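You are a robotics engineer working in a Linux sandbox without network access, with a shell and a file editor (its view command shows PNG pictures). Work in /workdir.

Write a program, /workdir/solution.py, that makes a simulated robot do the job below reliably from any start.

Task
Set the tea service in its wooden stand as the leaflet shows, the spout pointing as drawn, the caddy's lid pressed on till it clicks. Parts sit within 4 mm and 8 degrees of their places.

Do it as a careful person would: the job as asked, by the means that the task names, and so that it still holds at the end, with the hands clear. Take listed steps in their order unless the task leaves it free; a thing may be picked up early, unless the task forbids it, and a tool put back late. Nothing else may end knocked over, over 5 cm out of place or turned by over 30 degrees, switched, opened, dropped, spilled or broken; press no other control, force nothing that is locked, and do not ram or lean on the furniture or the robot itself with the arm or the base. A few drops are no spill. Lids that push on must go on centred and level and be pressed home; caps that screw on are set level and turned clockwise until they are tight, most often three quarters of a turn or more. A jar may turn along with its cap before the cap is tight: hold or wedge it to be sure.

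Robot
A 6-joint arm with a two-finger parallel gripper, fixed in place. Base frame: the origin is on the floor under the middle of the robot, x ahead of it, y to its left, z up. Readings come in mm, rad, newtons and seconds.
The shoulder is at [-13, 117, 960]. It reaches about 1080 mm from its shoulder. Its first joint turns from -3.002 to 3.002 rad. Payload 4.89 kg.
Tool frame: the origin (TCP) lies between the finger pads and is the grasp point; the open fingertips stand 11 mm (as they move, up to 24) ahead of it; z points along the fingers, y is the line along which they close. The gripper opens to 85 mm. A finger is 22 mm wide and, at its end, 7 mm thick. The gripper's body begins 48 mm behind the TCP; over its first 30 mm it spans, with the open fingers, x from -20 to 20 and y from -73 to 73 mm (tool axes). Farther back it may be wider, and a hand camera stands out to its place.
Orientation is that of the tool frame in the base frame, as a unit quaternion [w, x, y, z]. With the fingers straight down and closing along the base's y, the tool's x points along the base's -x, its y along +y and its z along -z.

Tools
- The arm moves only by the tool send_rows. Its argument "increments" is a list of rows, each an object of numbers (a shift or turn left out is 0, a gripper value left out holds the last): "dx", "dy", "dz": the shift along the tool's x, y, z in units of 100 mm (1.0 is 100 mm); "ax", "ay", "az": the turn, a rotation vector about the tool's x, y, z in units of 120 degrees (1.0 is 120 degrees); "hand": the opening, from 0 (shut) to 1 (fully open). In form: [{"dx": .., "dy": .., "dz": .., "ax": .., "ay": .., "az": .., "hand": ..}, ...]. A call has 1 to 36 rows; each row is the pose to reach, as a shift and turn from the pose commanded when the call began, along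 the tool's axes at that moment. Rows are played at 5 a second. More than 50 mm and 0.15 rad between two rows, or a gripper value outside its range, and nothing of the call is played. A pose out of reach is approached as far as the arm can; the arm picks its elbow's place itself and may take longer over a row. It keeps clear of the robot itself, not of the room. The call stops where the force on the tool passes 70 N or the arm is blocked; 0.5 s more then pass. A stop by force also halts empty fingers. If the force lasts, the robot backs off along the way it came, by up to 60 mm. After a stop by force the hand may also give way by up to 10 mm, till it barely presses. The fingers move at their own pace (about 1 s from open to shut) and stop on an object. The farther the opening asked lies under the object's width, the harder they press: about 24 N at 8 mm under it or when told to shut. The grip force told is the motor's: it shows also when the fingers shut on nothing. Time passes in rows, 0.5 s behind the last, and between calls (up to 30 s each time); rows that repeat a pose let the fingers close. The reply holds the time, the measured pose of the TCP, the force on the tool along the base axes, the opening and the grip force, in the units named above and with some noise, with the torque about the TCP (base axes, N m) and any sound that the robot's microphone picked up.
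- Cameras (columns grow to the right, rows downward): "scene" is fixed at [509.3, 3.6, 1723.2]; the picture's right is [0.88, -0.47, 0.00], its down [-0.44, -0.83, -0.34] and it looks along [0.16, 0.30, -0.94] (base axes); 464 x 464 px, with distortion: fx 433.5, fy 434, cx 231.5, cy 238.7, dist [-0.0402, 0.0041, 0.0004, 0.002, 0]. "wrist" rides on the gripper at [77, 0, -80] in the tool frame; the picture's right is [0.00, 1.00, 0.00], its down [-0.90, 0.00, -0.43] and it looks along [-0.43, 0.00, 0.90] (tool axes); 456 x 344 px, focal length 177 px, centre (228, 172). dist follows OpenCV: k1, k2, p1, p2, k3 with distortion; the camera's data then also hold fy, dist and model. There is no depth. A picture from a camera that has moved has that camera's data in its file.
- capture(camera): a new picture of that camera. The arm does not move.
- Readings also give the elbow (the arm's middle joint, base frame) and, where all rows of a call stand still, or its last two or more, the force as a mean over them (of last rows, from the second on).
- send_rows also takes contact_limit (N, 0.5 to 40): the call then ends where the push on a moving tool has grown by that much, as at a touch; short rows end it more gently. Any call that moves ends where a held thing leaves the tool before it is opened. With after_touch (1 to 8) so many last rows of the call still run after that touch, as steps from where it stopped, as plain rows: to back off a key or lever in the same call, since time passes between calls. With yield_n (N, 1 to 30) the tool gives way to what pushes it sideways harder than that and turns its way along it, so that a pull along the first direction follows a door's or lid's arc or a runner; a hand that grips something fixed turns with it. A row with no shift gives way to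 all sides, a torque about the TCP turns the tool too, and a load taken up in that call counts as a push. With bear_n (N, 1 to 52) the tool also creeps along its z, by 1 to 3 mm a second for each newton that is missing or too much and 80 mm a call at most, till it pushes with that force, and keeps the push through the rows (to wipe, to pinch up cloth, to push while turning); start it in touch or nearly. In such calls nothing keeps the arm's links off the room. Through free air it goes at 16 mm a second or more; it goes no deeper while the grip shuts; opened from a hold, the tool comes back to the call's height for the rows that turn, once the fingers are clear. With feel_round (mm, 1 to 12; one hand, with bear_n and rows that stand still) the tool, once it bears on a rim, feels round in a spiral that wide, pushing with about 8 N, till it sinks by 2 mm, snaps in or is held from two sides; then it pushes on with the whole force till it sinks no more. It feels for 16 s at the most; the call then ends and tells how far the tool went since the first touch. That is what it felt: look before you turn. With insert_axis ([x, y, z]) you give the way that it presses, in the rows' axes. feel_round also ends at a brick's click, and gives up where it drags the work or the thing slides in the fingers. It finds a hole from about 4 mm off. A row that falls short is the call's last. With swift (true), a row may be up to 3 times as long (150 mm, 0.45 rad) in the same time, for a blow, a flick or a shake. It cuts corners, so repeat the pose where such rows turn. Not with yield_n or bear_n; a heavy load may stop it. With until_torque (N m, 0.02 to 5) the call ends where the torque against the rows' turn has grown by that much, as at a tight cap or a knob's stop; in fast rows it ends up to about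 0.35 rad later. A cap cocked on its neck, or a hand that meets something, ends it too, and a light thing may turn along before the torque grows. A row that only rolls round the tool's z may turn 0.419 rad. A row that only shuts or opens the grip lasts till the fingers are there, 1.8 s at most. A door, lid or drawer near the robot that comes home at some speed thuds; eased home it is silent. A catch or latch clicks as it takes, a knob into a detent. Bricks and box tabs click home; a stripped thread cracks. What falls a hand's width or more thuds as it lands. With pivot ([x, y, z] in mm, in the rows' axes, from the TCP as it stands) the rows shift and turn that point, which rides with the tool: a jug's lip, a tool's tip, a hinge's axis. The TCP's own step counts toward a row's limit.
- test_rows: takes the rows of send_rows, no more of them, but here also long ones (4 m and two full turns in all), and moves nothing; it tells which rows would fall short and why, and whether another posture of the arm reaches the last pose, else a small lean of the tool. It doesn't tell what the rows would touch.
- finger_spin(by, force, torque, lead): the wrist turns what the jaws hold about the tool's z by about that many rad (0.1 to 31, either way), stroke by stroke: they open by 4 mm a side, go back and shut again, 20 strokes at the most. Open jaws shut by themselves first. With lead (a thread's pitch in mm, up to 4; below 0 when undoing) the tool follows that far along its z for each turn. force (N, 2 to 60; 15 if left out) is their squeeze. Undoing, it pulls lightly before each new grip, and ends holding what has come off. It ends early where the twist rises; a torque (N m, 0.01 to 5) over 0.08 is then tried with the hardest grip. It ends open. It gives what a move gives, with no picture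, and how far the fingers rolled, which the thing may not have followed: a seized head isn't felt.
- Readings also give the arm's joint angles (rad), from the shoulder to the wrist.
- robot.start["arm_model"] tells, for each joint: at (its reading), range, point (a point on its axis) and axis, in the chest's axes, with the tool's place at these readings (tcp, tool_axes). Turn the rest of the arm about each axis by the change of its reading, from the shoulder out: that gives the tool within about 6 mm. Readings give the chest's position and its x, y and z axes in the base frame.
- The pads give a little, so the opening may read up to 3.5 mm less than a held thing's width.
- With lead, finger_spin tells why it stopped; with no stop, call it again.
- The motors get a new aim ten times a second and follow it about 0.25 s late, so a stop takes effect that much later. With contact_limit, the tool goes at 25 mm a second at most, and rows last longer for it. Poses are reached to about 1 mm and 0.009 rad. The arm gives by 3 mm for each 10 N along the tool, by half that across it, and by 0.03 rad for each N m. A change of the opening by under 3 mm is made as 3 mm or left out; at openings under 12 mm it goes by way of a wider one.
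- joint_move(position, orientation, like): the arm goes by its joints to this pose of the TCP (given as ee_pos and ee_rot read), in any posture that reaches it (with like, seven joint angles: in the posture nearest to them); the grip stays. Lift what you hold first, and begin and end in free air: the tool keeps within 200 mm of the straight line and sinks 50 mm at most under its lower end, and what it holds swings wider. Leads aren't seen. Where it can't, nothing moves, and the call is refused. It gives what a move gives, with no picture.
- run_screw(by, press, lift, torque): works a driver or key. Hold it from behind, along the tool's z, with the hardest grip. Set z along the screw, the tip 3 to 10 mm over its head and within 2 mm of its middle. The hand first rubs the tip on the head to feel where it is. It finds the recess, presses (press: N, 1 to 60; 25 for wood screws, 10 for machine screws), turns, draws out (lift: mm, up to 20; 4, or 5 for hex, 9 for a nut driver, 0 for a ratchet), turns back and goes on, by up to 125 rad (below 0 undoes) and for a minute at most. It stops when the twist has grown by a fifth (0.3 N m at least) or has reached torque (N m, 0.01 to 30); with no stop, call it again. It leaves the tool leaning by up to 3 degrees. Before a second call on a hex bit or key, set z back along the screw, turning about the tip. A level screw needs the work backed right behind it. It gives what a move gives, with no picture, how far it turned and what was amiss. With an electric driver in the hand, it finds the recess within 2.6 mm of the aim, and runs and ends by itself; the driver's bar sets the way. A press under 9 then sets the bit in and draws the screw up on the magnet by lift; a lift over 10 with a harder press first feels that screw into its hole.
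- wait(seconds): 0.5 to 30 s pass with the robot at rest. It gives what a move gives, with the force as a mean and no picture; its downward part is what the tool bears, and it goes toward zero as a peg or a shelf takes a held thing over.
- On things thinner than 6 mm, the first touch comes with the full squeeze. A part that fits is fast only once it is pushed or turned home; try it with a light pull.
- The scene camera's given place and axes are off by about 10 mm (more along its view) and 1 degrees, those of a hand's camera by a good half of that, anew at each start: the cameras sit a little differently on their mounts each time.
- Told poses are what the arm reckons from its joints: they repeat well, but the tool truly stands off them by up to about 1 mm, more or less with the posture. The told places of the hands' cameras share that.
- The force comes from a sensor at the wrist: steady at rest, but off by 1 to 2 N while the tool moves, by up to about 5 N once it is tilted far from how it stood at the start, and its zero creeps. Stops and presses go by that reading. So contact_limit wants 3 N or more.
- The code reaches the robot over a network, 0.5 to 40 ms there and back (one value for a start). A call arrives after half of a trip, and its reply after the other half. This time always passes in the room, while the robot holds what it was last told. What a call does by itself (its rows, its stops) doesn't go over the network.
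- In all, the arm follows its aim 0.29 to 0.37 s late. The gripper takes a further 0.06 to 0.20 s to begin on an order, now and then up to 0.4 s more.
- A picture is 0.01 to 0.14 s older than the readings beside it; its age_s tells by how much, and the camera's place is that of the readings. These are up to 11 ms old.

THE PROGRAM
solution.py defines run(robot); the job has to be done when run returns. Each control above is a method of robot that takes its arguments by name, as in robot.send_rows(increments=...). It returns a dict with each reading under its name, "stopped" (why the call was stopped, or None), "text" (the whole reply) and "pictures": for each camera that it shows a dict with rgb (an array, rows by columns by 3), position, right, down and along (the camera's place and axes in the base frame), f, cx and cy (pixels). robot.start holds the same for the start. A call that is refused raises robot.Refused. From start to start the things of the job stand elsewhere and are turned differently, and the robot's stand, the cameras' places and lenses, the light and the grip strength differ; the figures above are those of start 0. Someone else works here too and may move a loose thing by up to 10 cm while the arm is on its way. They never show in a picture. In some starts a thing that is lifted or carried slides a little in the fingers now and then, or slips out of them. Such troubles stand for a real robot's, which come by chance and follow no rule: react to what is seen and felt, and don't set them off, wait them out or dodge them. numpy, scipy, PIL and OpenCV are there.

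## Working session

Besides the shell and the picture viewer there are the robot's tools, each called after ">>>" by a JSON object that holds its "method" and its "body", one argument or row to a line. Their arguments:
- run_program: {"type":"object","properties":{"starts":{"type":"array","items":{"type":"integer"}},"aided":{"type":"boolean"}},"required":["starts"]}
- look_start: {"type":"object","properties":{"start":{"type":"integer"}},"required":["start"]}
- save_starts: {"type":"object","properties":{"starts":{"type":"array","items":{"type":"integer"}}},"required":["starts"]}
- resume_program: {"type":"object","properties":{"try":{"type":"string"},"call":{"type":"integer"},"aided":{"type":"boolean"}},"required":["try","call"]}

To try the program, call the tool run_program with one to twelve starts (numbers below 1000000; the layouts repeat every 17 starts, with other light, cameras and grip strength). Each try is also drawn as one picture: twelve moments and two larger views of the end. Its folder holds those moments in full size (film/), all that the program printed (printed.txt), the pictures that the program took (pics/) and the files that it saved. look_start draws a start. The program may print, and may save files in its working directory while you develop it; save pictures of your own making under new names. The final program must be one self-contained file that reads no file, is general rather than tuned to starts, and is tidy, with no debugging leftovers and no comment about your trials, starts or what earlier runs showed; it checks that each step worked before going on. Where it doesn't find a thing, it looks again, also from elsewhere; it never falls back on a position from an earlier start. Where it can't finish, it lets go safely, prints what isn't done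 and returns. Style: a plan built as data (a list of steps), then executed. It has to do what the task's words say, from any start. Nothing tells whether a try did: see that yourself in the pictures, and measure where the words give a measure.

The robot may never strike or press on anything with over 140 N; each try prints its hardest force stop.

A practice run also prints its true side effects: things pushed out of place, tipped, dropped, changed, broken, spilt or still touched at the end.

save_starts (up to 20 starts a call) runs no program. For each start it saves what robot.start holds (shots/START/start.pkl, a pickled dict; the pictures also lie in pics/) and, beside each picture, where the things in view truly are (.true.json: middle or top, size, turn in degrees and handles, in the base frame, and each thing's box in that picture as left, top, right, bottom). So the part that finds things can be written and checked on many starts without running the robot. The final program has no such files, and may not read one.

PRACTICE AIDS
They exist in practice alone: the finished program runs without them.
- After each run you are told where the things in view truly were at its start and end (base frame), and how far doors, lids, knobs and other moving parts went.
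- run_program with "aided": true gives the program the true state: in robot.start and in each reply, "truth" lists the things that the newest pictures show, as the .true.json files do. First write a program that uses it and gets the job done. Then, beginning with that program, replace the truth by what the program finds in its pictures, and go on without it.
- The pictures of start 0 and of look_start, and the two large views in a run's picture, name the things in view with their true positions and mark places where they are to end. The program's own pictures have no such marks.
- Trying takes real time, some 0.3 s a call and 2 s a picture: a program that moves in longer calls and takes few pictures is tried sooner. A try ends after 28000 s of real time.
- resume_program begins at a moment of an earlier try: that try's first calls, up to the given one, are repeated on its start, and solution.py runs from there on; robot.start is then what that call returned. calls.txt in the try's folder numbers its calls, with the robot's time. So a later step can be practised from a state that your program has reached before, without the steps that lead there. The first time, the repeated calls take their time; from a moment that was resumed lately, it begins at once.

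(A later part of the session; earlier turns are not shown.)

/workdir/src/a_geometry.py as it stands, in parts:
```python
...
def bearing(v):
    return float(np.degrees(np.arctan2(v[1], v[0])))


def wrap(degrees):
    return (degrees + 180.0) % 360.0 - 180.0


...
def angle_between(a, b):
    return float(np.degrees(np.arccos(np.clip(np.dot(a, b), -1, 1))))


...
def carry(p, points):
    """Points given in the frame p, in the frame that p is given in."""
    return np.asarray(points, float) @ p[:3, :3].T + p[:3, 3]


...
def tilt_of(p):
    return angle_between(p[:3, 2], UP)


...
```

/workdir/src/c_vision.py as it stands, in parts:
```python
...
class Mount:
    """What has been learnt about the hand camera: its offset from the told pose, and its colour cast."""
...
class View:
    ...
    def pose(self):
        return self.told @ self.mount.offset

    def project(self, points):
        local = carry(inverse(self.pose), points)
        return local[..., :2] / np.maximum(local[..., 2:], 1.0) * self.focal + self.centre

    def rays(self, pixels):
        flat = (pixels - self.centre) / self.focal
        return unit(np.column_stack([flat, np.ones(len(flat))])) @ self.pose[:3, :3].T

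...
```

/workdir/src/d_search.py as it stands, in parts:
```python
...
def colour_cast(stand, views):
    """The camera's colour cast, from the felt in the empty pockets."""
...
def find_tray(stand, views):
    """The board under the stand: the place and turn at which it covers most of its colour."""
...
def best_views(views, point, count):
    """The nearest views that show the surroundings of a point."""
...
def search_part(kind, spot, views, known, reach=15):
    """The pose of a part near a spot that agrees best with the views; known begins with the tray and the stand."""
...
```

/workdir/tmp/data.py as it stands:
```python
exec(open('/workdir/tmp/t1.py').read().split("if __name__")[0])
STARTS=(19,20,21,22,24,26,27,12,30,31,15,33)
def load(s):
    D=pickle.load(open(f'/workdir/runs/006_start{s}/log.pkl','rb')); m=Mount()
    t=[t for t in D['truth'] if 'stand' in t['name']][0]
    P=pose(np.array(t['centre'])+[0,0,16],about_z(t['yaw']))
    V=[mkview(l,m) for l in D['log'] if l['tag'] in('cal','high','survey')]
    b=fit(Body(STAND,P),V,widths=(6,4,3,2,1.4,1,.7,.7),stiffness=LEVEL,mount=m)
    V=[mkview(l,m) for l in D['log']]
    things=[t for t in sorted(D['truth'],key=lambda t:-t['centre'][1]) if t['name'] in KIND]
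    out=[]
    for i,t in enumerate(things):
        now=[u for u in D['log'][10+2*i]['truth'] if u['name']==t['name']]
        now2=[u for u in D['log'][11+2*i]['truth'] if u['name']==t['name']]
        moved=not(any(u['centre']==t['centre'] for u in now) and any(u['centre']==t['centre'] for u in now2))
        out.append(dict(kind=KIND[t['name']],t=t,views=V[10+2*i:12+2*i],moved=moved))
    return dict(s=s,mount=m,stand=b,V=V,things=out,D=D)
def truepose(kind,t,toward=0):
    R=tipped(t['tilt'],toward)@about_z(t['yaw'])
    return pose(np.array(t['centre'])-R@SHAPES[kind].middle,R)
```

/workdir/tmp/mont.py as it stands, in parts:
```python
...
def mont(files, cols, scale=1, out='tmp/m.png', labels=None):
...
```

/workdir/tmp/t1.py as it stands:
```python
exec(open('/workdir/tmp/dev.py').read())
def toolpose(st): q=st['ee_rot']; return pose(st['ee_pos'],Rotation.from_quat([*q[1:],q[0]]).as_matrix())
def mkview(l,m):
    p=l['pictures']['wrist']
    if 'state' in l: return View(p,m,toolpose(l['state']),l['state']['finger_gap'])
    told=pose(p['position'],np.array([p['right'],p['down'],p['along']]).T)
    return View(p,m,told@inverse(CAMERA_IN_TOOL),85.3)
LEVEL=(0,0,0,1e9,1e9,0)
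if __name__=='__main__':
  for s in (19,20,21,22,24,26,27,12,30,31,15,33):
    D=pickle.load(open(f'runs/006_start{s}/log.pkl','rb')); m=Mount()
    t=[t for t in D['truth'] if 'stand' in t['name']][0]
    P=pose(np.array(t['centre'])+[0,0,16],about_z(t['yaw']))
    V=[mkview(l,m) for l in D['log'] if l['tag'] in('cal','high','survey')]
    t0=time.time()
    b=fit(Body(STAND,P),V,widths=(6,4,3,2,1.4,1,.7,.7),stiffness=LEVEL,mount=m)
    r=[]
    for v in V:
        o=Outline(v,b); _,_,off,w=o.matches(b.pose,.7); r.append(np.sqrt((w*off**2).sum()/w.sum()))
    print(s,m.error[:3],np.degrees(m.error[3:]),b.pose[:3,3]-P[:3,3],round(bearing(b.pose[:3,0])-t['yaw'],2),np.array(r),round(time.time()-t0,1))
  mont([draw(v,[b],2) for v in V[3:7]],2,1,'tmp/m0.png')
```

View /workdir/tmp/m0.png

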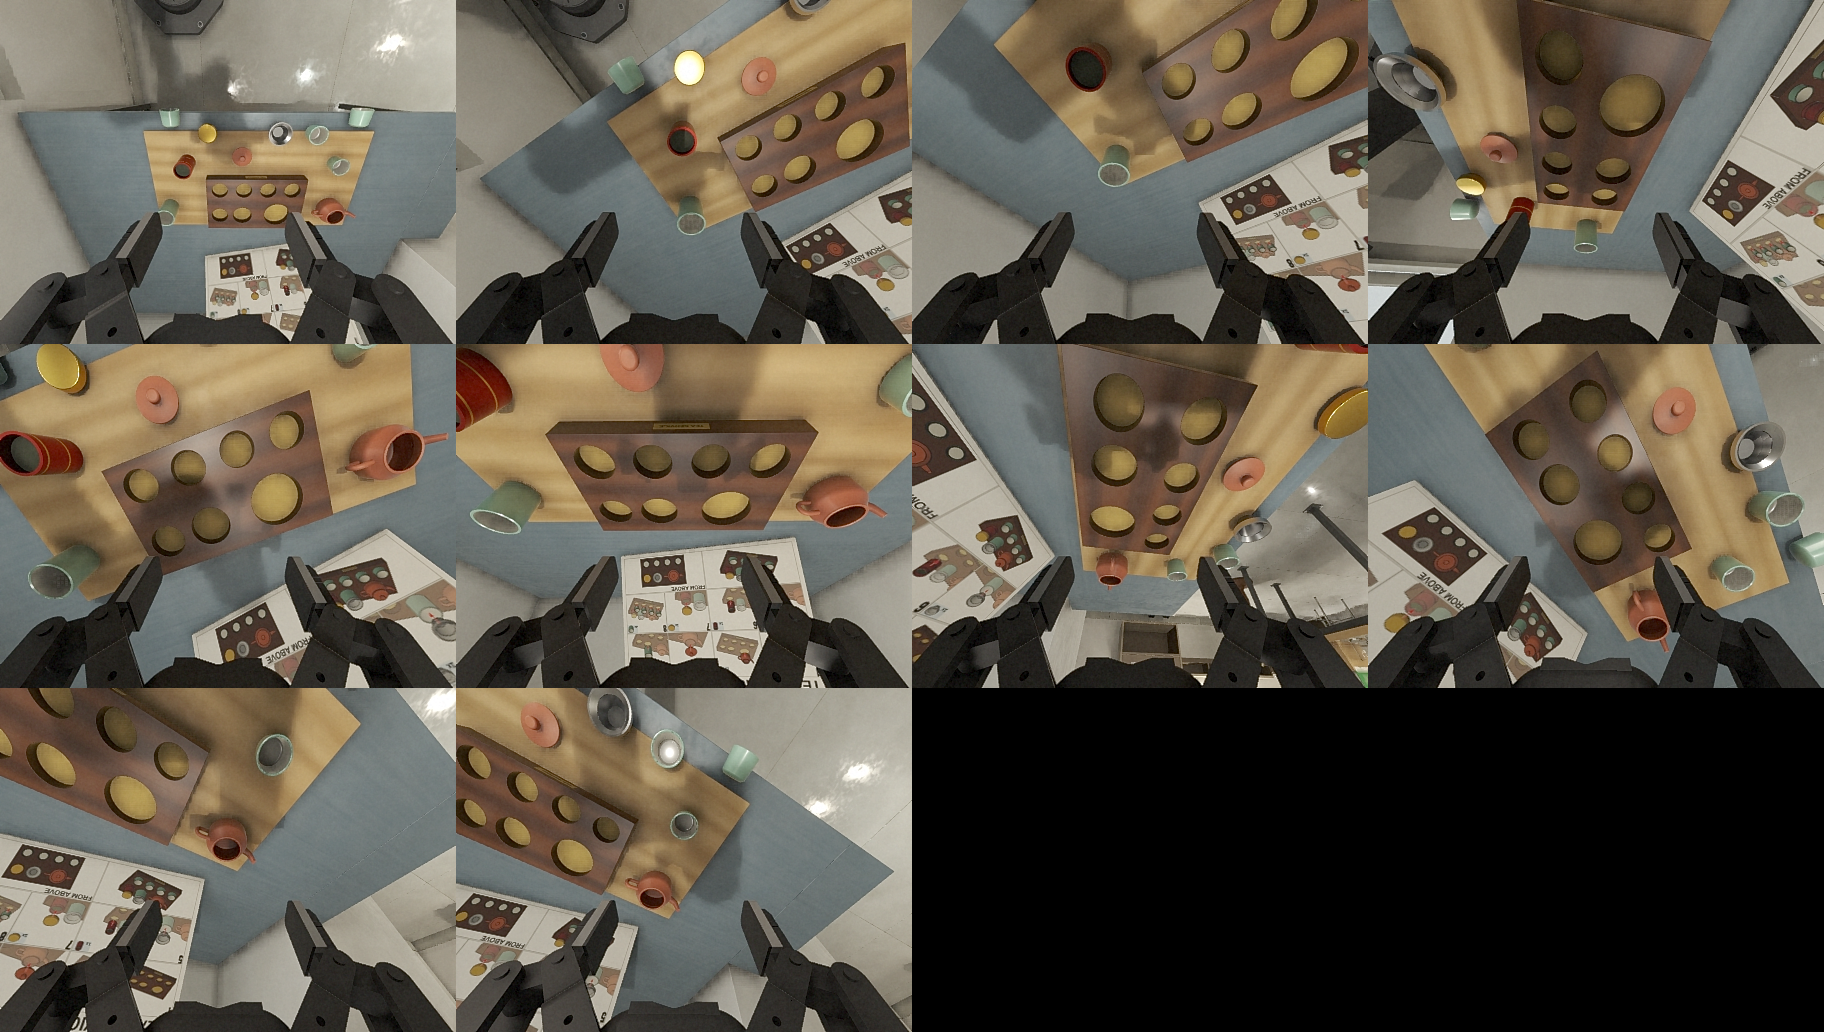

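```bash
cd /workdir && export OMP_NUM_THREADS=1 OPENBLAS_NUM_THREADS=1 && python - <<'E'
import pickle,numpy as np,glob
np.set_printoptions(precision=2,suppress=True,linewidth=170)
for s in (0,5,13,47):
    d=pickle.load(open(f'shots/{s}/start.pkl','rb'))
    print(s,d['ee_pos'],d['joint angles'],d['chest position'])
    if s in (0,13): print(d['arm_model'])
print(d.keys())
E
cat > tmp/t9.py <<'E'
exec(open('/workdir/tmp/data.py').read())
for s in STARTS[int(sys.argv[1])::2][:3]:
    d=load(s); V=d['V'][:10]
    d['mount'].cast=colour_cast(d['stand'],V)
    tray=find_tray(d['stand'],V)
    known=[tray,d['stand']]
    print('start',s)
    for th in d['things']:
        if th['moved']: continue
        t0=time.time(); c=np.array(th['t']['centre']); kind=th['kind']
        vs=best_views(V,c,4)
        r=search_part(kind,c+[5,-5,0],vs,known)
        t1=time.time()
        r2=search_part(kind,carry(r.body.pose,r.body.shape.middle),th['views']+vs[:1],known)
        print('  %-11s'%kind,'tilt %2d'%th['t']['tilt'],*[ '| %3.0f %s g%5.0f c%.2f e%.2f'%(tilt_of(q.body.pose),carry(q.body.pose,q.body.shape.middle)-c,q.gain,q.colour,q.edges) for q in (r,r2)],len(vs),round(t1-t0,1), round(wrap(bearing(r2.body.pose[:3,0])-th['t']['yaw'])) if kind=='teapot' else '')
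E
(python tmp/t9.py 0 > tmp/o0 2>&1 &  python tmp/t9.py 1 > tmp/o1 2>&1; wait); cat tmp/o0 tmp/o1
```

```text
0 [361.1, 347.3, 1010.5] [0.562, -0.068, 0.0, 1.981, 1.911, 1.573, 0.562] [0.0, -0.1, 960.0]
{'at': [0.56147, -0.06859, 0.0, 1.98112, 1.91166, 1.57184, 0.56182], 'range': [[-2.96706, 2.96706], [-1.65806, 1.95477], [0.0, 0.0], [0.03491, 2.86234], [-1.15192, 4.76475], [-2.96706, 2.96706], [-3.05433, 3.05433]], 'point': [[60.0, 0.0, 0.0], [-13.5, 116.8, 0.0], [-13.5, 116.8, 0.0], [31.6, -9.6, 424.0], [344.2, 187.0, 292.7], [276.6, 294.5, 292.7], [361.3, 347.6, 192.6]], 'axis': [[0.0, 0.0, 1.0], [-0.5324, 0.8465, 0.0], [0.0, 0.0, 0.0], [-0.5324, 0.8465, 0.0], [0.5324, -0.8465, 0.0], [-0.8465, -0.5324, 0.0008], [-0.0002, -0.0013, -1.0]], 'slides': [False, False, False, False, False, False, False], 'tcp': [361.3, 347.5, 50.5], 'tool_axes': [[-1.0, 0.0004, 0.0002], [0.0004, 1.0, -0.0013], [-0.0002, -0.0013, -1.0]]}
5 [557.4, -65.2, 1021.1] [-0.401, 0.026, 0.0, 1.861, 1.887, 1.571, -0.401] [-0.0, -0.1, 960.1]
13 [296.1, 490.6, 1067.3] [0.874, 0.101, 0.0, 1.658, 1.759, 1.573, 0.874] [-0.0, 0.1, 960.0]
{'at': [0.87441, 0.10123, 0.0, 1.65841, 1.75929, 1.57219, 0.87371], 'range': [[-2.96706, 2.96706], [-1.65806, 1.95477], [0.0, 0.0], [0.03491, 2.86234], [-1.15192, 4.76475], [-2.96706, 2.96706], [-3.05433, 3.05433]], 'point': [[60.0, 0.0, 0.0], [-45.9, 88.5, 0.0], [-45.9, 88.5, 0.0], [82.2, 37.5, 422.8], [329.2, 332.9, 349.2], [231.7, 414.3, 349.2], [295.9, 490.9, 249.1]], 'axis': [[0.0, 0.0, 1.0], [-0.7672, 0.6414, 0.0], [0.0, 0.0, 0.0], [-0.7672, 0.6414, 0.0], [0.7672, -0.6414, 0.0], [-0.6414, -0.7672, 0.0005], [0.0008, -0.0013, -1.0]], 'slides': [False, False, False, False, False, False, False], 'tcp': [296.1, 490.7, 107.1], 'tool_axes': [[-1.0, -0.0007, -0.0008], [-0.0007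, 1.0, -0.0013], [0.0008, -0.0013, -1.0]]}
47 [549.7, 261.6, 1043.2] [0.248, 0.138, 0.0, 1.679, 1.817, 1.571, 0.246] [-0.1, -0.0, 959.9]
dict_keys(['stopped', 'text', 't', 'ee_pos', 'ee_rot', 'contact_force', 'ft_torque', 'finger_gap', 'grip_force', 'joint angles', 'elbow', 'chest position', 'chest axes', 'pictures', 'arm_model'])
start 19
  teapot      tilt  0 |   1 [-0.94 -0.83 -0.42] g 5705 c0.90 e0.73 |   0 [-0.56 -0.38 -0.22] g 5595 c0.84 e0.70 4 1.1 0
  cup         tilt 87 |  89 [-0.14  0.31  0.59] g 1873 c0.74 e0.73 |  86 [-0.63  0.12  0.25] g 2225 c0.81 e0.76 2 0.2 
  cup         tilt  0 |   8 [ 1.38  2.45 -1.59] g 2336 c0.90 e0.74 |   1 [-0.4   0.13 -0.1 ] g 2522 c0.91 e0.74 4 0.3 
  cup         tilt  0 |   1 [0.01 0.48 1.12] g 2056 c0.77 e0.69 |   0 [-0.38  0.5  -0.21] g 2319 c0.87 e0.71 3 0.3 
  strainer    tilt  0 |   0 [-0.27 -0.19  1.18] g 1988 c0.53 e0.68 |   0 [-0.51 -0.14  0.57] g 2827 c0.80 e0.67 4 0.4 
  teapot lid  tilt  0 |   4 [-1.46 -0.19  1.24] g 2379 c0.96 e0.76 |   2 [-0.69 -0.32 -0.35] g 2619 c0.98 e0.73 4 0.3 
  caddy lid   tilt  0 |   4 [-0.27  0.27  1.22] g 1735 c0.66 e0.80 |   2 [-0.55  0.94 -0.67] g 1874 c0.73 e0.72 4 0.3 
  pitcher     tilt  0 |   2 [-0.97  1.4  -0.12] g 4064 c0.79 e0.73 |   1 [-1.02  1.17  0.16] g 4201 c0.85 e0.73 4 0.5 
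  caddy       tilt  0 |   1 [-0.12 -0.36 -0.25] g 2546 c0.45 e0.79 |   1 [-0.35  0.29 -0.35] g 2585 c0.52 e0.77 4 0.5 
  cup         tilt  0 |   6 [-1.57 -2.03 -1.7 ] g 2256 c0.89 e0.69 |   1 [-0.91  0.39  0.58] g 2467 c0.88 e0.73 4 0.4 
start 21
  teapot      tilt 18 |  20 [ 1.73 -1.28 -0.15] g 6641 c0.93 e0.82 |  18 [ 0.95 -1.36  1.6 ] g 6429 c0.89 e0.79 4 1.1 -1
  cup         tilt  0 |   4 [ 0.01  0.49 -0.52] g 2478 c0.92 e0.77 |   1 [ 0.57 -1.04  0.46] g 2624 c0.92 e0.80 4 0.3 
  cup         tilt  0 |   6 [2.25 0.46 0.18] g 2539 c0.93 e0.79 |   0 [ 1.22 -0.89  0.7 ] g 2588 c0.91 e0.79 4 0.4 
  cup         tilt  0 |   2 [ 1.63 -1.15  1.77] g 2505 c0.91 e0.77 |   0 [ 0.69 -0.7   0.84] g 2592 c0.93 e0.78 3 0.3 
  strainer    tilt  0 |   0 [ 0.31 -0.23  0.88] g 2811 c0.76 e0.74 |   0 [ 0.68 -0.1   1.04] g 3367 c0.88 e0.76 4 0.4 
  teapot lid  tilt  0 |   3 [ 0.3  -0.96  1.92] g 2396 c0.94 e0.78 |   2 [ 1.19 -1.13  0.59] g 2687 c0.97 e0.78 4 0.3 
  caddy lid   tilt  0 |   0 [ 0.82 -1.03  0.97] g 2118 c0.87 e0.83 |   1 [ 0.62 -1.16  0.78] g 2346 c0.92 e0.82 4 0.3 
  cup         tilt  0 |   5 [-0.24 -2.49 -0.42] g 2275 c0.94 e0.78 |   1 [ 0.44 -0.93  0.99] g 2617 c0.93 e0.80 3 0.3 
  caddy       tilt  0 |   1 [ 0.47 -1.71  0.74] g 2974 c0.54 e0.84 |   0 [ 0.57 -1.14  0.56] g 2955 c0.59 e0.82 4 0.5 
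  pitcher     tilt  0 |   1 [-0.16 -1.25  1.05] g 3893 c0.82 e0.78 |   0 [ 0.03 -1.57  0.5 ] g 4516 c0.87 e0.77 4 0.4 
start 24
  cup         tilt 22 |  23 [-0.63  0.77 -2.94] g 2189 c0.74 e0.80 |  21 [-0.39  0.05 -0.51] g 2209 c0.72 e0.79 3 0.3 
  cup         tilt  0 |   9 [ 1.85  3.57 -1.93] g 2437 c0.88 e0.80 |   0 [0.03 0.55 0.17] g 2635 c0.91 e0.80 4 0.4 
  teapot      tilt  0 |   3 [-0.25  0.   -0.51] g 5922 c0.88 e0.79 |   0 [-0.16  0.46  1.09] g 4994 c0.75 e0.68 4 1.2 173
  cup         tilt  0 |   4 [-0.36  1.06  0.1 ] g 2367 c0.84 e0.77 |   1 [-0.17  1.14  0.35] g 2560 c0.90 e0.78 3 0.3 
  strainer    tilt  0 |   0 [0.07 0.23 0.71] g 2800 c0.74 e0.74 |   0 [0.25 0.26 0.8 ] g 3481 c0.90 e0.77 4 0.4 
  teapot lid  tilt 19 |  22 [0.07 0.41 0.76] g 1979 c0.96 e0.75 |  20 [ 0.39  0.23 -0.06] g 2434 c0.95 e0.78 4 0.3 
  cup         tilt  0 |   1 [ 0.27  0.52 -0.5 ] g 2447 c0.87 e0.82 |   1 [0.12 0.71 0.44] g 2610 c0.91 e0.80 2 0.2 
  caddy       tilt  0 |   0 [-0.02  0.45  0.03] g 2983 c0.52 e0.83 |   0 [ 0.26  0.88 -0.39] g 2950 c0.60 e0.81 4 0.5 
  caddy lid   tilt  0 |   0 [ 0.22  0.37 -0.11] g 2083 c0.88 e0.80 |   2 [0.04 0.21 1.09] g 2322 c0.90 e0.80 4 0.3 
  pitcher     tilt  0 |   0 [0.24 0.52 0.52] g 4057 c0.72 e0.80 |   0 [0.09 0.07 0.21] g 4374 c0.80 e0.79 3 0.3 
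start 20
  teapot      tilt 18 |  19 [-0.93 -0.57 -0.3 ] g 5466 c0.93 e0.74 |  17 [-0.56 -0.08 -0.51] g 5849 c0.88 e0.76 4 1.0 0
  cup         tilt  0 |   0 [-0.45 -0.69  0.03] g 2166 c0.69 e0.78 |   0 [-0.49 -0.31 -0.17] g 2332 c0.77 e0.78 4 0.4 
  cup         tilt  0 |   5 [ 0.43 -0.16 -0.08] g 2437 c0.89 e0.76 |   0 [-0.28 -0.47 -0.44] g 2609 c0.90 e0.79 4 0.4 
  cup         tilt  0 |   4 [-0.47  0.12 -0.89] g 2285 c0.84 e0.74 |   0 [-0.2  -0.28 -0.6 ] g 2536 c0.92 e0.76 3 0.3 
  strainer    tilt  0 |   1 [-0.33 -0.06  0.59] g 2728 c0.75 e0.72 |   0 [-0.2  -0.23  0.17] g 3222 c0.86 e0.75 4 0.4 
  teapot lid  tilt  0 |   4 [-1.08 -0.24  0.42] g 2632 c0.97 e0.79 |   2 [-0.59  0.02  0.4 ] g 2578 c0.97 e0.78 4 0.4 
  caddy lid   tilt 24 |  25 [-0.46 -0.31 -0.43] g 1686 c0.72 e0.82 |  26 [-0.2  -0.17 -0.76] g 2310 c0.90 e0.80 4 0.3 
  pitcher     tilt  0 |   1 [-0.27  0.35 -0.21] g 3997 c0.73 e0.75 |   1 [-0.36  0.1  -0.47] g 4179 c0.80 e0.74 4 0.5 
  caddy       tilt  0 |   1 [ 0.03 -0.57 -0.28] g 2714 c0.46 e0.80 |   0 [ 0.15 -0.14 -0.7 ] g 2824 c0.54 e0.81 4 0.5 
  cup         tilt  0 |   2 [-0.08 -0.77 -0.26] g 2478 c0.88 e0.78 |   0 [-0.4  -0.23  0.19] g 2654 c0.94 e0.78 3 0.3 
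start 22
  cup         tilt  0 |   3 [-0.45  1.98 -1.47] g 2309 c0.83 e0.79 |   1 [-0.05  1.06 -0.84] g 2532 c0.89 e0.76 3 0.3 
  teapot      tilt  0 |   0 [ 0.19  0.75 -1.68] g 5741 c0.86 e0.80 |   0 [ 0.34  1.19 -1.53] g 5725 c0.83 e0.75 4 1.1 0
  cup         tilt  0 |   3 [-0.18  2.19 -2.4 ] g 2453 c0.86 e0.77 |   1 [-0.11  0.85 -0.89] g 2617 c0.90 e0.79 4 0.4 
  cup         tilt 86 |  88 [ 0.45  0.69 -0.51] g 2192 c0.94 e0.79 |  86 [ 0.66  1.06 -0.5 ] g 2455 c0.91 e0.78 3 0.3 
  strainer    tilt  0 |   0 [ 0.07  1.21 -0.4 ] g 2780 c0.73 e0.75 |   0 [ 0.45  1.23 -0.28] g 3386 c0.84 e0.79 4 0.4 
  teapot lid  tilt  0 |   4 [-0.16  0.04 -0.18] g 2379 c0.90 e0.79 |   2 [ 0.35  0.53 -0.27] g 2494 c0.93 e0.77 4 0.3 
  caddy lid   tilt  0 |   1 [ 0.25  1.11 -0.73] g 2098 c0.85 e0.80 |   1 [ 0.08  1.26 -0.99] g 2286 c0.85 e0.82 4 0.3 
  cup         tilt  0 |   6 [ 1.09 -1.83 -3.07] g 2373 c0.88 e0.74 |   0 [ 1.44  0.6  -0.72] g 2489 c0.87 e0.75 4 0.4 
  caddy       tilt  0 |   0 [ 1.15  0.68 -0.79] g 2851 c0.48 e0.83 |   0 [ 0.7   0.96 -0.59] g 2895 c0.57 e0.82 4 0.5 
  pitcher     tilt 18 |  18 [ 1.06  0.49 -1.17] g 4958 c0.91 e0.81 |  18 [ 0.87  0.62 -1.06] g 4265 c0.83 e0.78 2 0.2 
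start 26
  cup         tilt  0 |   3 [ 0.95  1.53 -2.2 ] g 2171 c0.67 e0.79 |   0 [ 0.63 -0.   -0.4 ] g 2185 c0.66 e0.79 4 0.4 
  cup         tilt 87 |  87 [ 0.12 -0.17 -0.12] g 2155 c0.81 e0.81 |  85 [-0.04 -0.11  0.4 ] g 2165 c0.71 e0.80 2 0.2 
  teapot      tilt  0 |   0 [-0.14 -0.94 -0.42] g 5698 c0.88 e0.77 |   7 [-0.45  0.28  0.82] g 5414 c0.83 e0.69 4 1.2 -3
  cup         tilt  0 |   3 [ 0.12  0.12 -0.22] g 2030 c0.85 e0.78 |   0 [-0.07 -0.25  0.47] g 2541 c0.91 e0.78 4 0.4 
  strainer    tilt  0 |   0 [ 0.14 -0.39  0.81] g 2555 c0.69 e0.74 |   0 [ 0.02 -0.28  0.73] g 3137 c0.83 e0.75 4 0.4 
  caddy lid   tilt  0 |   1 [ 0.23 -0.29  0.  ] g 2222 c0.88 e0.82 |   0 [ 0.17 -0.19  0.02] g 2279 c0.90 e0.82 4 0.3 
  teapot lid  tilt  0 |   4 [ 0.02 -0.26  1.23] g 2253 c0.94 e0.77 |   1 [ 0.03 -0.5   0.27] g 2431 c0.96 e0.76 3 0.2 
  pitcher     tilt  0 |   1 [ 0.16 -0.75 -0.81] g 4431 c0.87 e0.79 |   1 [ 0.07 -0.25 -0.49] g 4480 c0.92 e0.77 4 0.4 
  caddy       tilt  0 |   0 [ 0.78 -0.43  0.18] g 2933 c0.55 e0.82 |   0 [ 0.34 -0.12  0.25] g 2937 c0.60 e0.82 4 0.5 
  cup         tilt  0 |   7 [ 1.63 -3.13 -1.61] g 2422 c0.88 e0.79 |   1 [ 0.31 -0.23 -0.18] g 2629 c0.89 e0.80 3 0.3 
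```

```bash
cd /workdir && export OMP_NUM_THREADS=1 OPENBLAS_NUM_THREADS=1 && cat > tmp/t8.py <<'E'
exec(open('/workdir/tmp/data.py').read())
ims=[];lab=[]
for s in STARTS:
    D=pickle.load(open(f'/workdir/runs/006_start{s}/log.pkl','rb'))
    v=mkview(D['log'][0],Mount())
    b=[t for t in D['truth'] if 'board' in t['name']][0]
    x,y=np.meshgrid(np.arange(1300,300,-4.),np.arange(1000,-600,-4.),indexing='ij')
    px=v.project(np.dstack([x,y,735+0*x]))
    im=cv2.remap(v.rgb[...,::-1].copy(),np.float32(px),None,cv2.INTER_LINEAR)
    for yy in range(-400,1000,200): cv2.line(im,((1000-yy)//4,0),((1000-yy)//4,8 if yy else 25),(0,0,255))
    ims.append(im);lab.append('%d %d,%d'%(s,*b['centre'][:2]))
mont(ims,4,1,'tmp/m0.png',lab)
E
python tmp/t8.py
```

```text
Traceback (most recent call last):
  File "/workdir/tmp/t8.py", line 6, in <module>
    b=[t for t in D['truth'] if 'board' in t['name']][0]
      ~~~~~~~~~~~~~~~~~~~~~~~~~~~~~~~~~~~~~~~~~~~~~~~^^^
IndexError: list index out of range
```

View /workdir/tmp/m0.png

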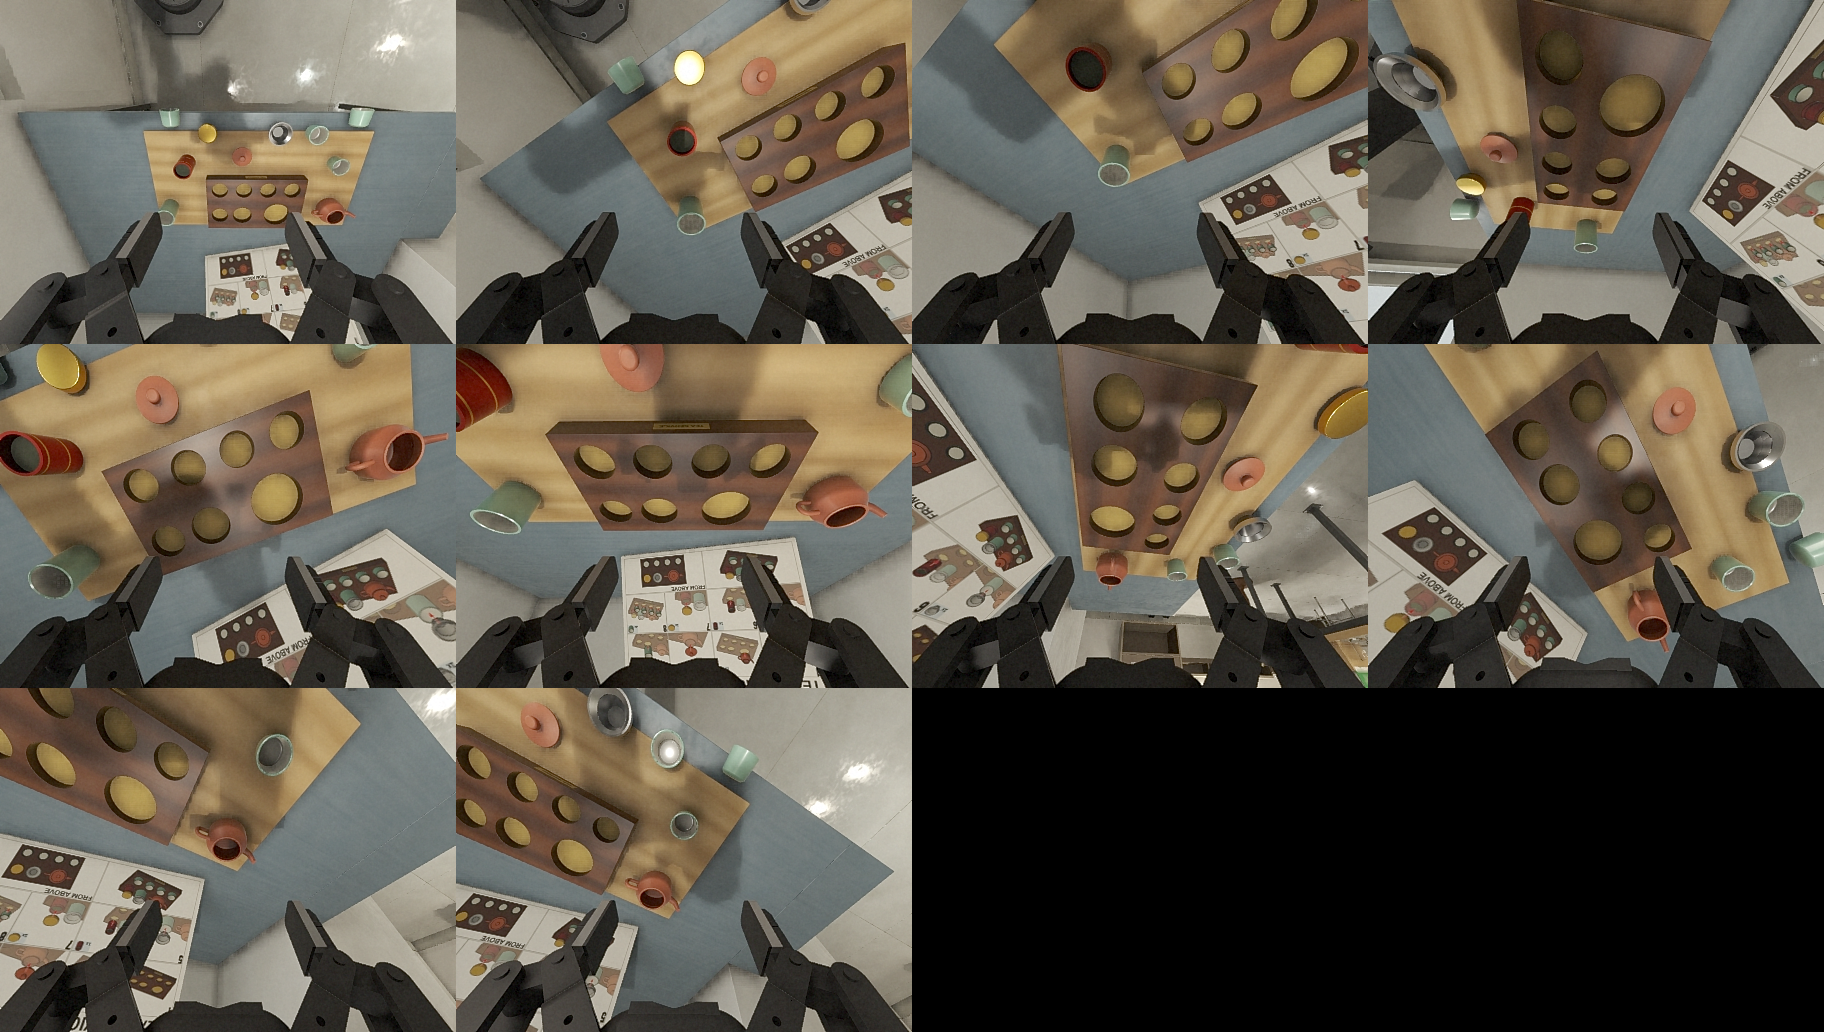

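```bash
cd /workdir && export OMP_NUM_THREADS=1 OPENBLAS_NUM_THREADS=1 && sed -i "s/b=\[t for t in D\['truth'\] if 'board' in t\['name'\]\]\[0\]/b=[t for l in D['log'] for t in l['truth'] if 'board' in t['name']][0]/" tmp/t8.py && python tmp/t8.py && echo ok
```

```text
ok
```

View /workdir/tmp/m0.png

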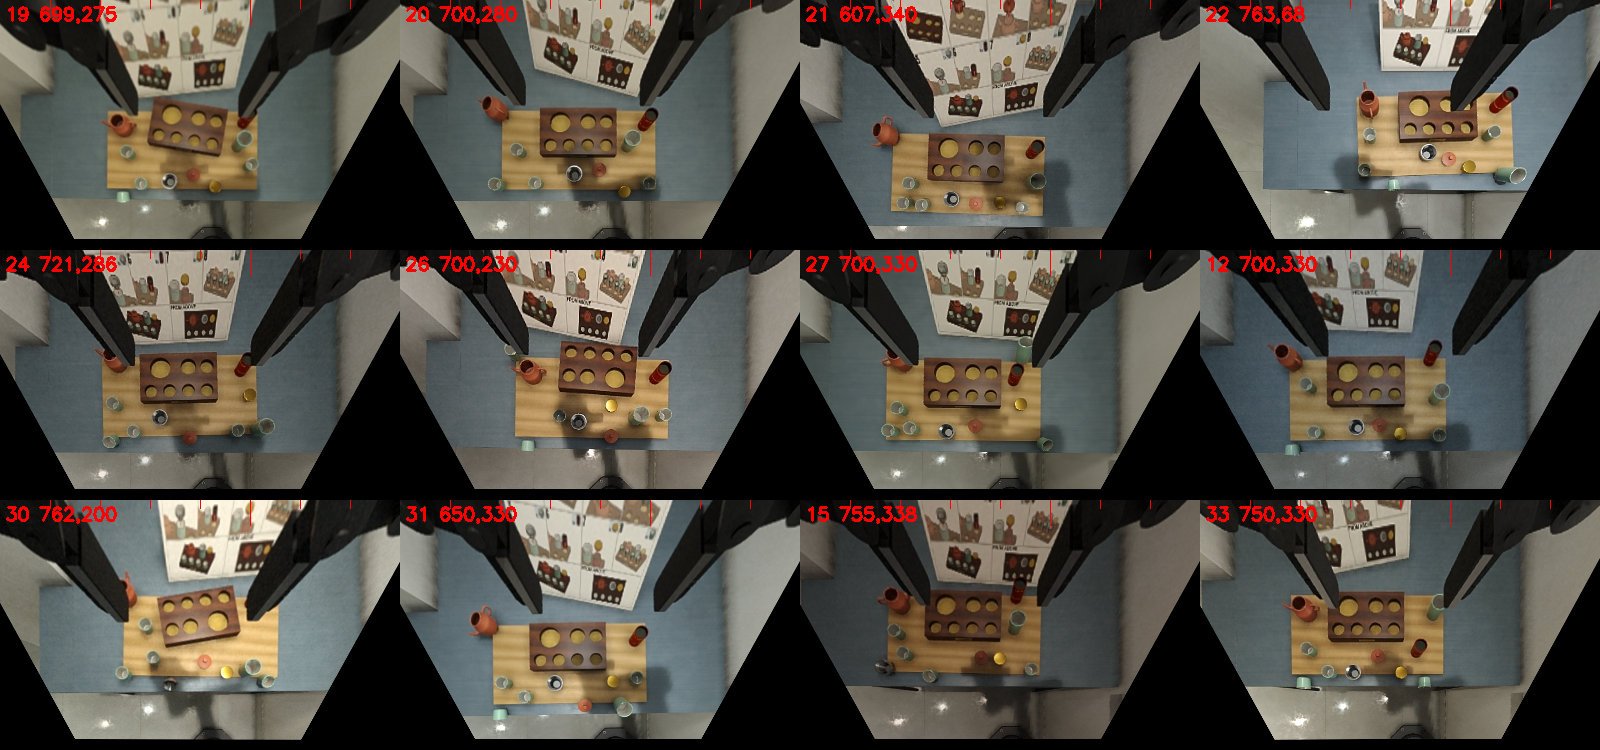

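```bash
cd /workdir && export OMP_NUM_THREADS=1 OPENBLAS_NUM_THREADS=1 && cat > tmp/t8.py <<'E'
exec(open('/workdir/tmp/data.py').read())
sift=cv2.SIFT_create()
for s in (26,21,22,33):
    d=load(s); V=d['V']; S=d['stand'].pose[:3,3]; P=[]
    F=[sift.detectAndCompute(cv2.cvtColor(cv2.resize(v.rgb,None,fx=2,fy=2),cv2.COLOR_RGB2GRAY),cv2.resize(np.uint8(v.free),None,fx=2,fy=2)) for v in V]
    for i in range(len(V)):
      for j in range(i+1,min(i+4,len(V))):
        for m,n in cv2.BFMatcher().knnMatch(F[i][1],F[j][1],k=2):
            if m.distance<.7*n.distance:
                a=V[i].rays(np.array([F[i][0][m.queryIdx].pt])/2-.25)[0]; b=V[j].rays(np.array([F[j][0][m.trainIdx].pt])/2-.25)[0]
                ea,eb=V[i].pose[:3,3],V[j].pose[:3,3]
                t=np.linalg.lstsq(np.stack([a,-b],1),eb-ea,rcond=None)[0]
                p,q=ea+a*t[0],eb+b*t[1]
                if np.linalg.norm(p-q)<2 and angle_between(a,b)>8 and p[0]>S[0]+100 and abs(p[1]-S[1])<250 and 730<p[2]<1100 and p[0]<S[0]+600: P.append(p)
    P=np.array(P); A=np.column_stack([P[:,:2]-S[:2],np.ones(len(P))]); w=np.ones(len(P))
    for k in range(20):
        c=np.linalg.lstsq(A*w[:,None],(P[:,2]-735)*w,rcond=None)[0]; w=1/(1+((A@c-P[:,2]+735)/4)**2)
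    print(s,len(P),(w>.5).sum(),'slope',np.degrees(np.arctan(np.hypot(*c[:2]))),'foot behind stand centre',-c[2]/c[0],'top',P[w>.5,2].max())
E
python tmp/t8.py
```

```text
26 450 365 slope 59.907178702113605 foot behind stand centre 123.16893327518173 top 907.6593977532941
21 471 379 slope 59.89821011270985 foot behind stand centre 149.68142994488568 top 896.3107467649257
22 463 371 slope 59.83869264937006 foot behind stand centre 193.3766281746102 top 894.1368770755073
33 334 260 slope 60.018540121264024 foot behind stand centre 213.92977376250525 top 884.8061364182292
```

```bash
cd /workdir && export OMP_NUM_THREADS=1 OPENBLAS_NUM_THREADS=1
python - <<'E'
import pickle,numpy as np
for s,n in ((27,'tea caddy'),(30,'tea pitcher')):
    D=pickle.load(open(f'/workdir/runs/006_start{s}/log.pkl','rb'))
    prev=None
    for l in D['log']:
        c=[t['centre'] for t in l['truth'] if t['name']==n]
        if c and c!=prev or l['tag']==n: print(s,l['tag'],l['state']['t'],l['state']['ee_pos'],c)
        prev=c or prev
print(l['state']); print(l['pictures']['wrist']['right'], l['taken'])
E
```

```text
27 high 2.2 [580.1, 250.2, 1119.8] [[781.0, 139.0, 775.0]]
27 tea caddy 62.1 [777.4, 134.6, 885.4] [[781.0, 139.0, 775.0]]
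27 tea caddy 65.3 [776.6, 143.8, 885.6] [[781.0, 139.0, 775.0]]
27 tea pitcher 75.1 [868.1, 103.6, 881.6] [[756.0, 82.0, 775.0]]
30 high 2.8 [579.8, 250.2, 1120.0] [[626.0, 32.0, 775.0]]
30 caddy lid 62.8 [615.1, 99.9, 865.0] [[657.0, -21.0, 775.0]]
30 caddy lid 66.1 [614.4, 109.1, 865.3] [[658.0, -24.0, 775.0]]
30 tea pitcher 69.3 [621.9, 27.0, 885.8] [[658.0, -24.0, 775.0]]
30 tea pitcher 72.6 [621.4, 36.0, 885.8] [[658.0, -24.0, 775.0]]
{'stopped': None, 't': 85.5, 'ee_pos': [584.5, -35.4, 869.5], 'ee_rot': [0.083, 0.34, 0.936, -0.028], 'contact_force': [-0.3, 0.1, 0.9], 'ft_torque': [-0.03, 0.01, 0.02], 'finger_gap': 85.2, 'grip_force': 0.0, 'joint angles': [-0.295, 0.241, 0.0, 2.129, 2.532, 1.635, 0.396], 'elbow': [159.1, -23.0, 1373.1], "joints allow a turn about the tool's z of": [2.618, -3.316], 'chest position': [0.0, 0.1, 960.0], 'chest axes': [[1.0, 0.0, 0.0], [0.0, 1.0, 0.0], [0.0, 0.0, 1.0]], 'truth': [{'name': 'wooden tea stand', 'centre': [825.0, 210.0, 760.0], 'size': [280.0, 170.0, 32.0], 'yaw': 99.0, 'tilt': 0, 'foot_top_z': [744.0, 776.0]}, {'name': 'clay teapot', 'centre': [908.0, 478.0, 771.0], 'size': [123.0, 70.0, 53.0], 'yaw': 164.0, 'tilt': 0, 'foot_top_z': [744.0, 797.0]}, {'name': 'tea pitcher', 'centre': [658.0, -24.0, 775.0], 'size': [55.0, 54.0, 62.0], 'yaw': 173.0, 'tilt': 0, 'foot_top_z': [744.0, 806.0]}, {'name': 'tea caddy', 'centre': [886.0, 9.0, 775.0], 'size': [46.0, 46.0, 62.0], 'yaw': -57.0, 'tilt': 0, 'foot_top_z': [744.0, 806.0]}, {'name': 'small tea cup', 'centre': [788.0, 402.0, 763.0], 'size': [46.0, 45.0, 38.0], 'yaw': 92.0, 'tilt': 0, 'foot_top_z': [744.0, 782.0]}, {'name': 'small tea cup', 'centre': [615.0, 485.0, 763.0], 'size': [46.0, 45.0, 38.0], 'yaw': -15.0, 'tilt': 0, 'foot_top_z': [744.0, 782.0]}, {'name': 'small tea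 cup', 'centre': [671.0, 375.0, 763.0], 'size': [46.0, 45.0, 38.0], 'yaw': 88.0, 'tilt': 0, 'foot_top_z': [744.0, 782.0]}, {'name': 'small tea cup', 'centre': [589.0, -39.0, 759.0], 'size': [46.0, 45.0, 38.0], 'yaw': -165.0, 'tilt': 25, 'foot_top_z': [730.0, 788.0]}, {'name': 'teapot lid', 'centre': [662.0, 187.0, 758.0], 'size': [54.0, 54.0, 29.0], 'yaw': -122.0, 'tilt': 0, 'foot_top_z': [744.0, 773.0]}, {'name': 'tea strainer', 'centre': [582.0, 316.0, 755.0], 'size': [58.0, 58.0, 29.0], 'yaw': -165.0, 'tilt': 55, 'foot_top_z': [720.0, 791.0]}, {'name': 'caddy lid', 'centre': [619.0, 105.0, 753.0], 'size': [47.0, 47.0, 18.0], 'yaw': 62.0, 'tilt': 0, 'foot_top_z': [744.0, 762.0]}, {'name': 'tea things board', 'centre': [762.0, 200.0, 739.0], 'size': [600.0, 310.0, 9.0], 'yaw': -91.0, 'tilt': 0, 'foot_top_z': [735.0, 744.0]}]}
[0.6401 0.7682 0.0035] 
```

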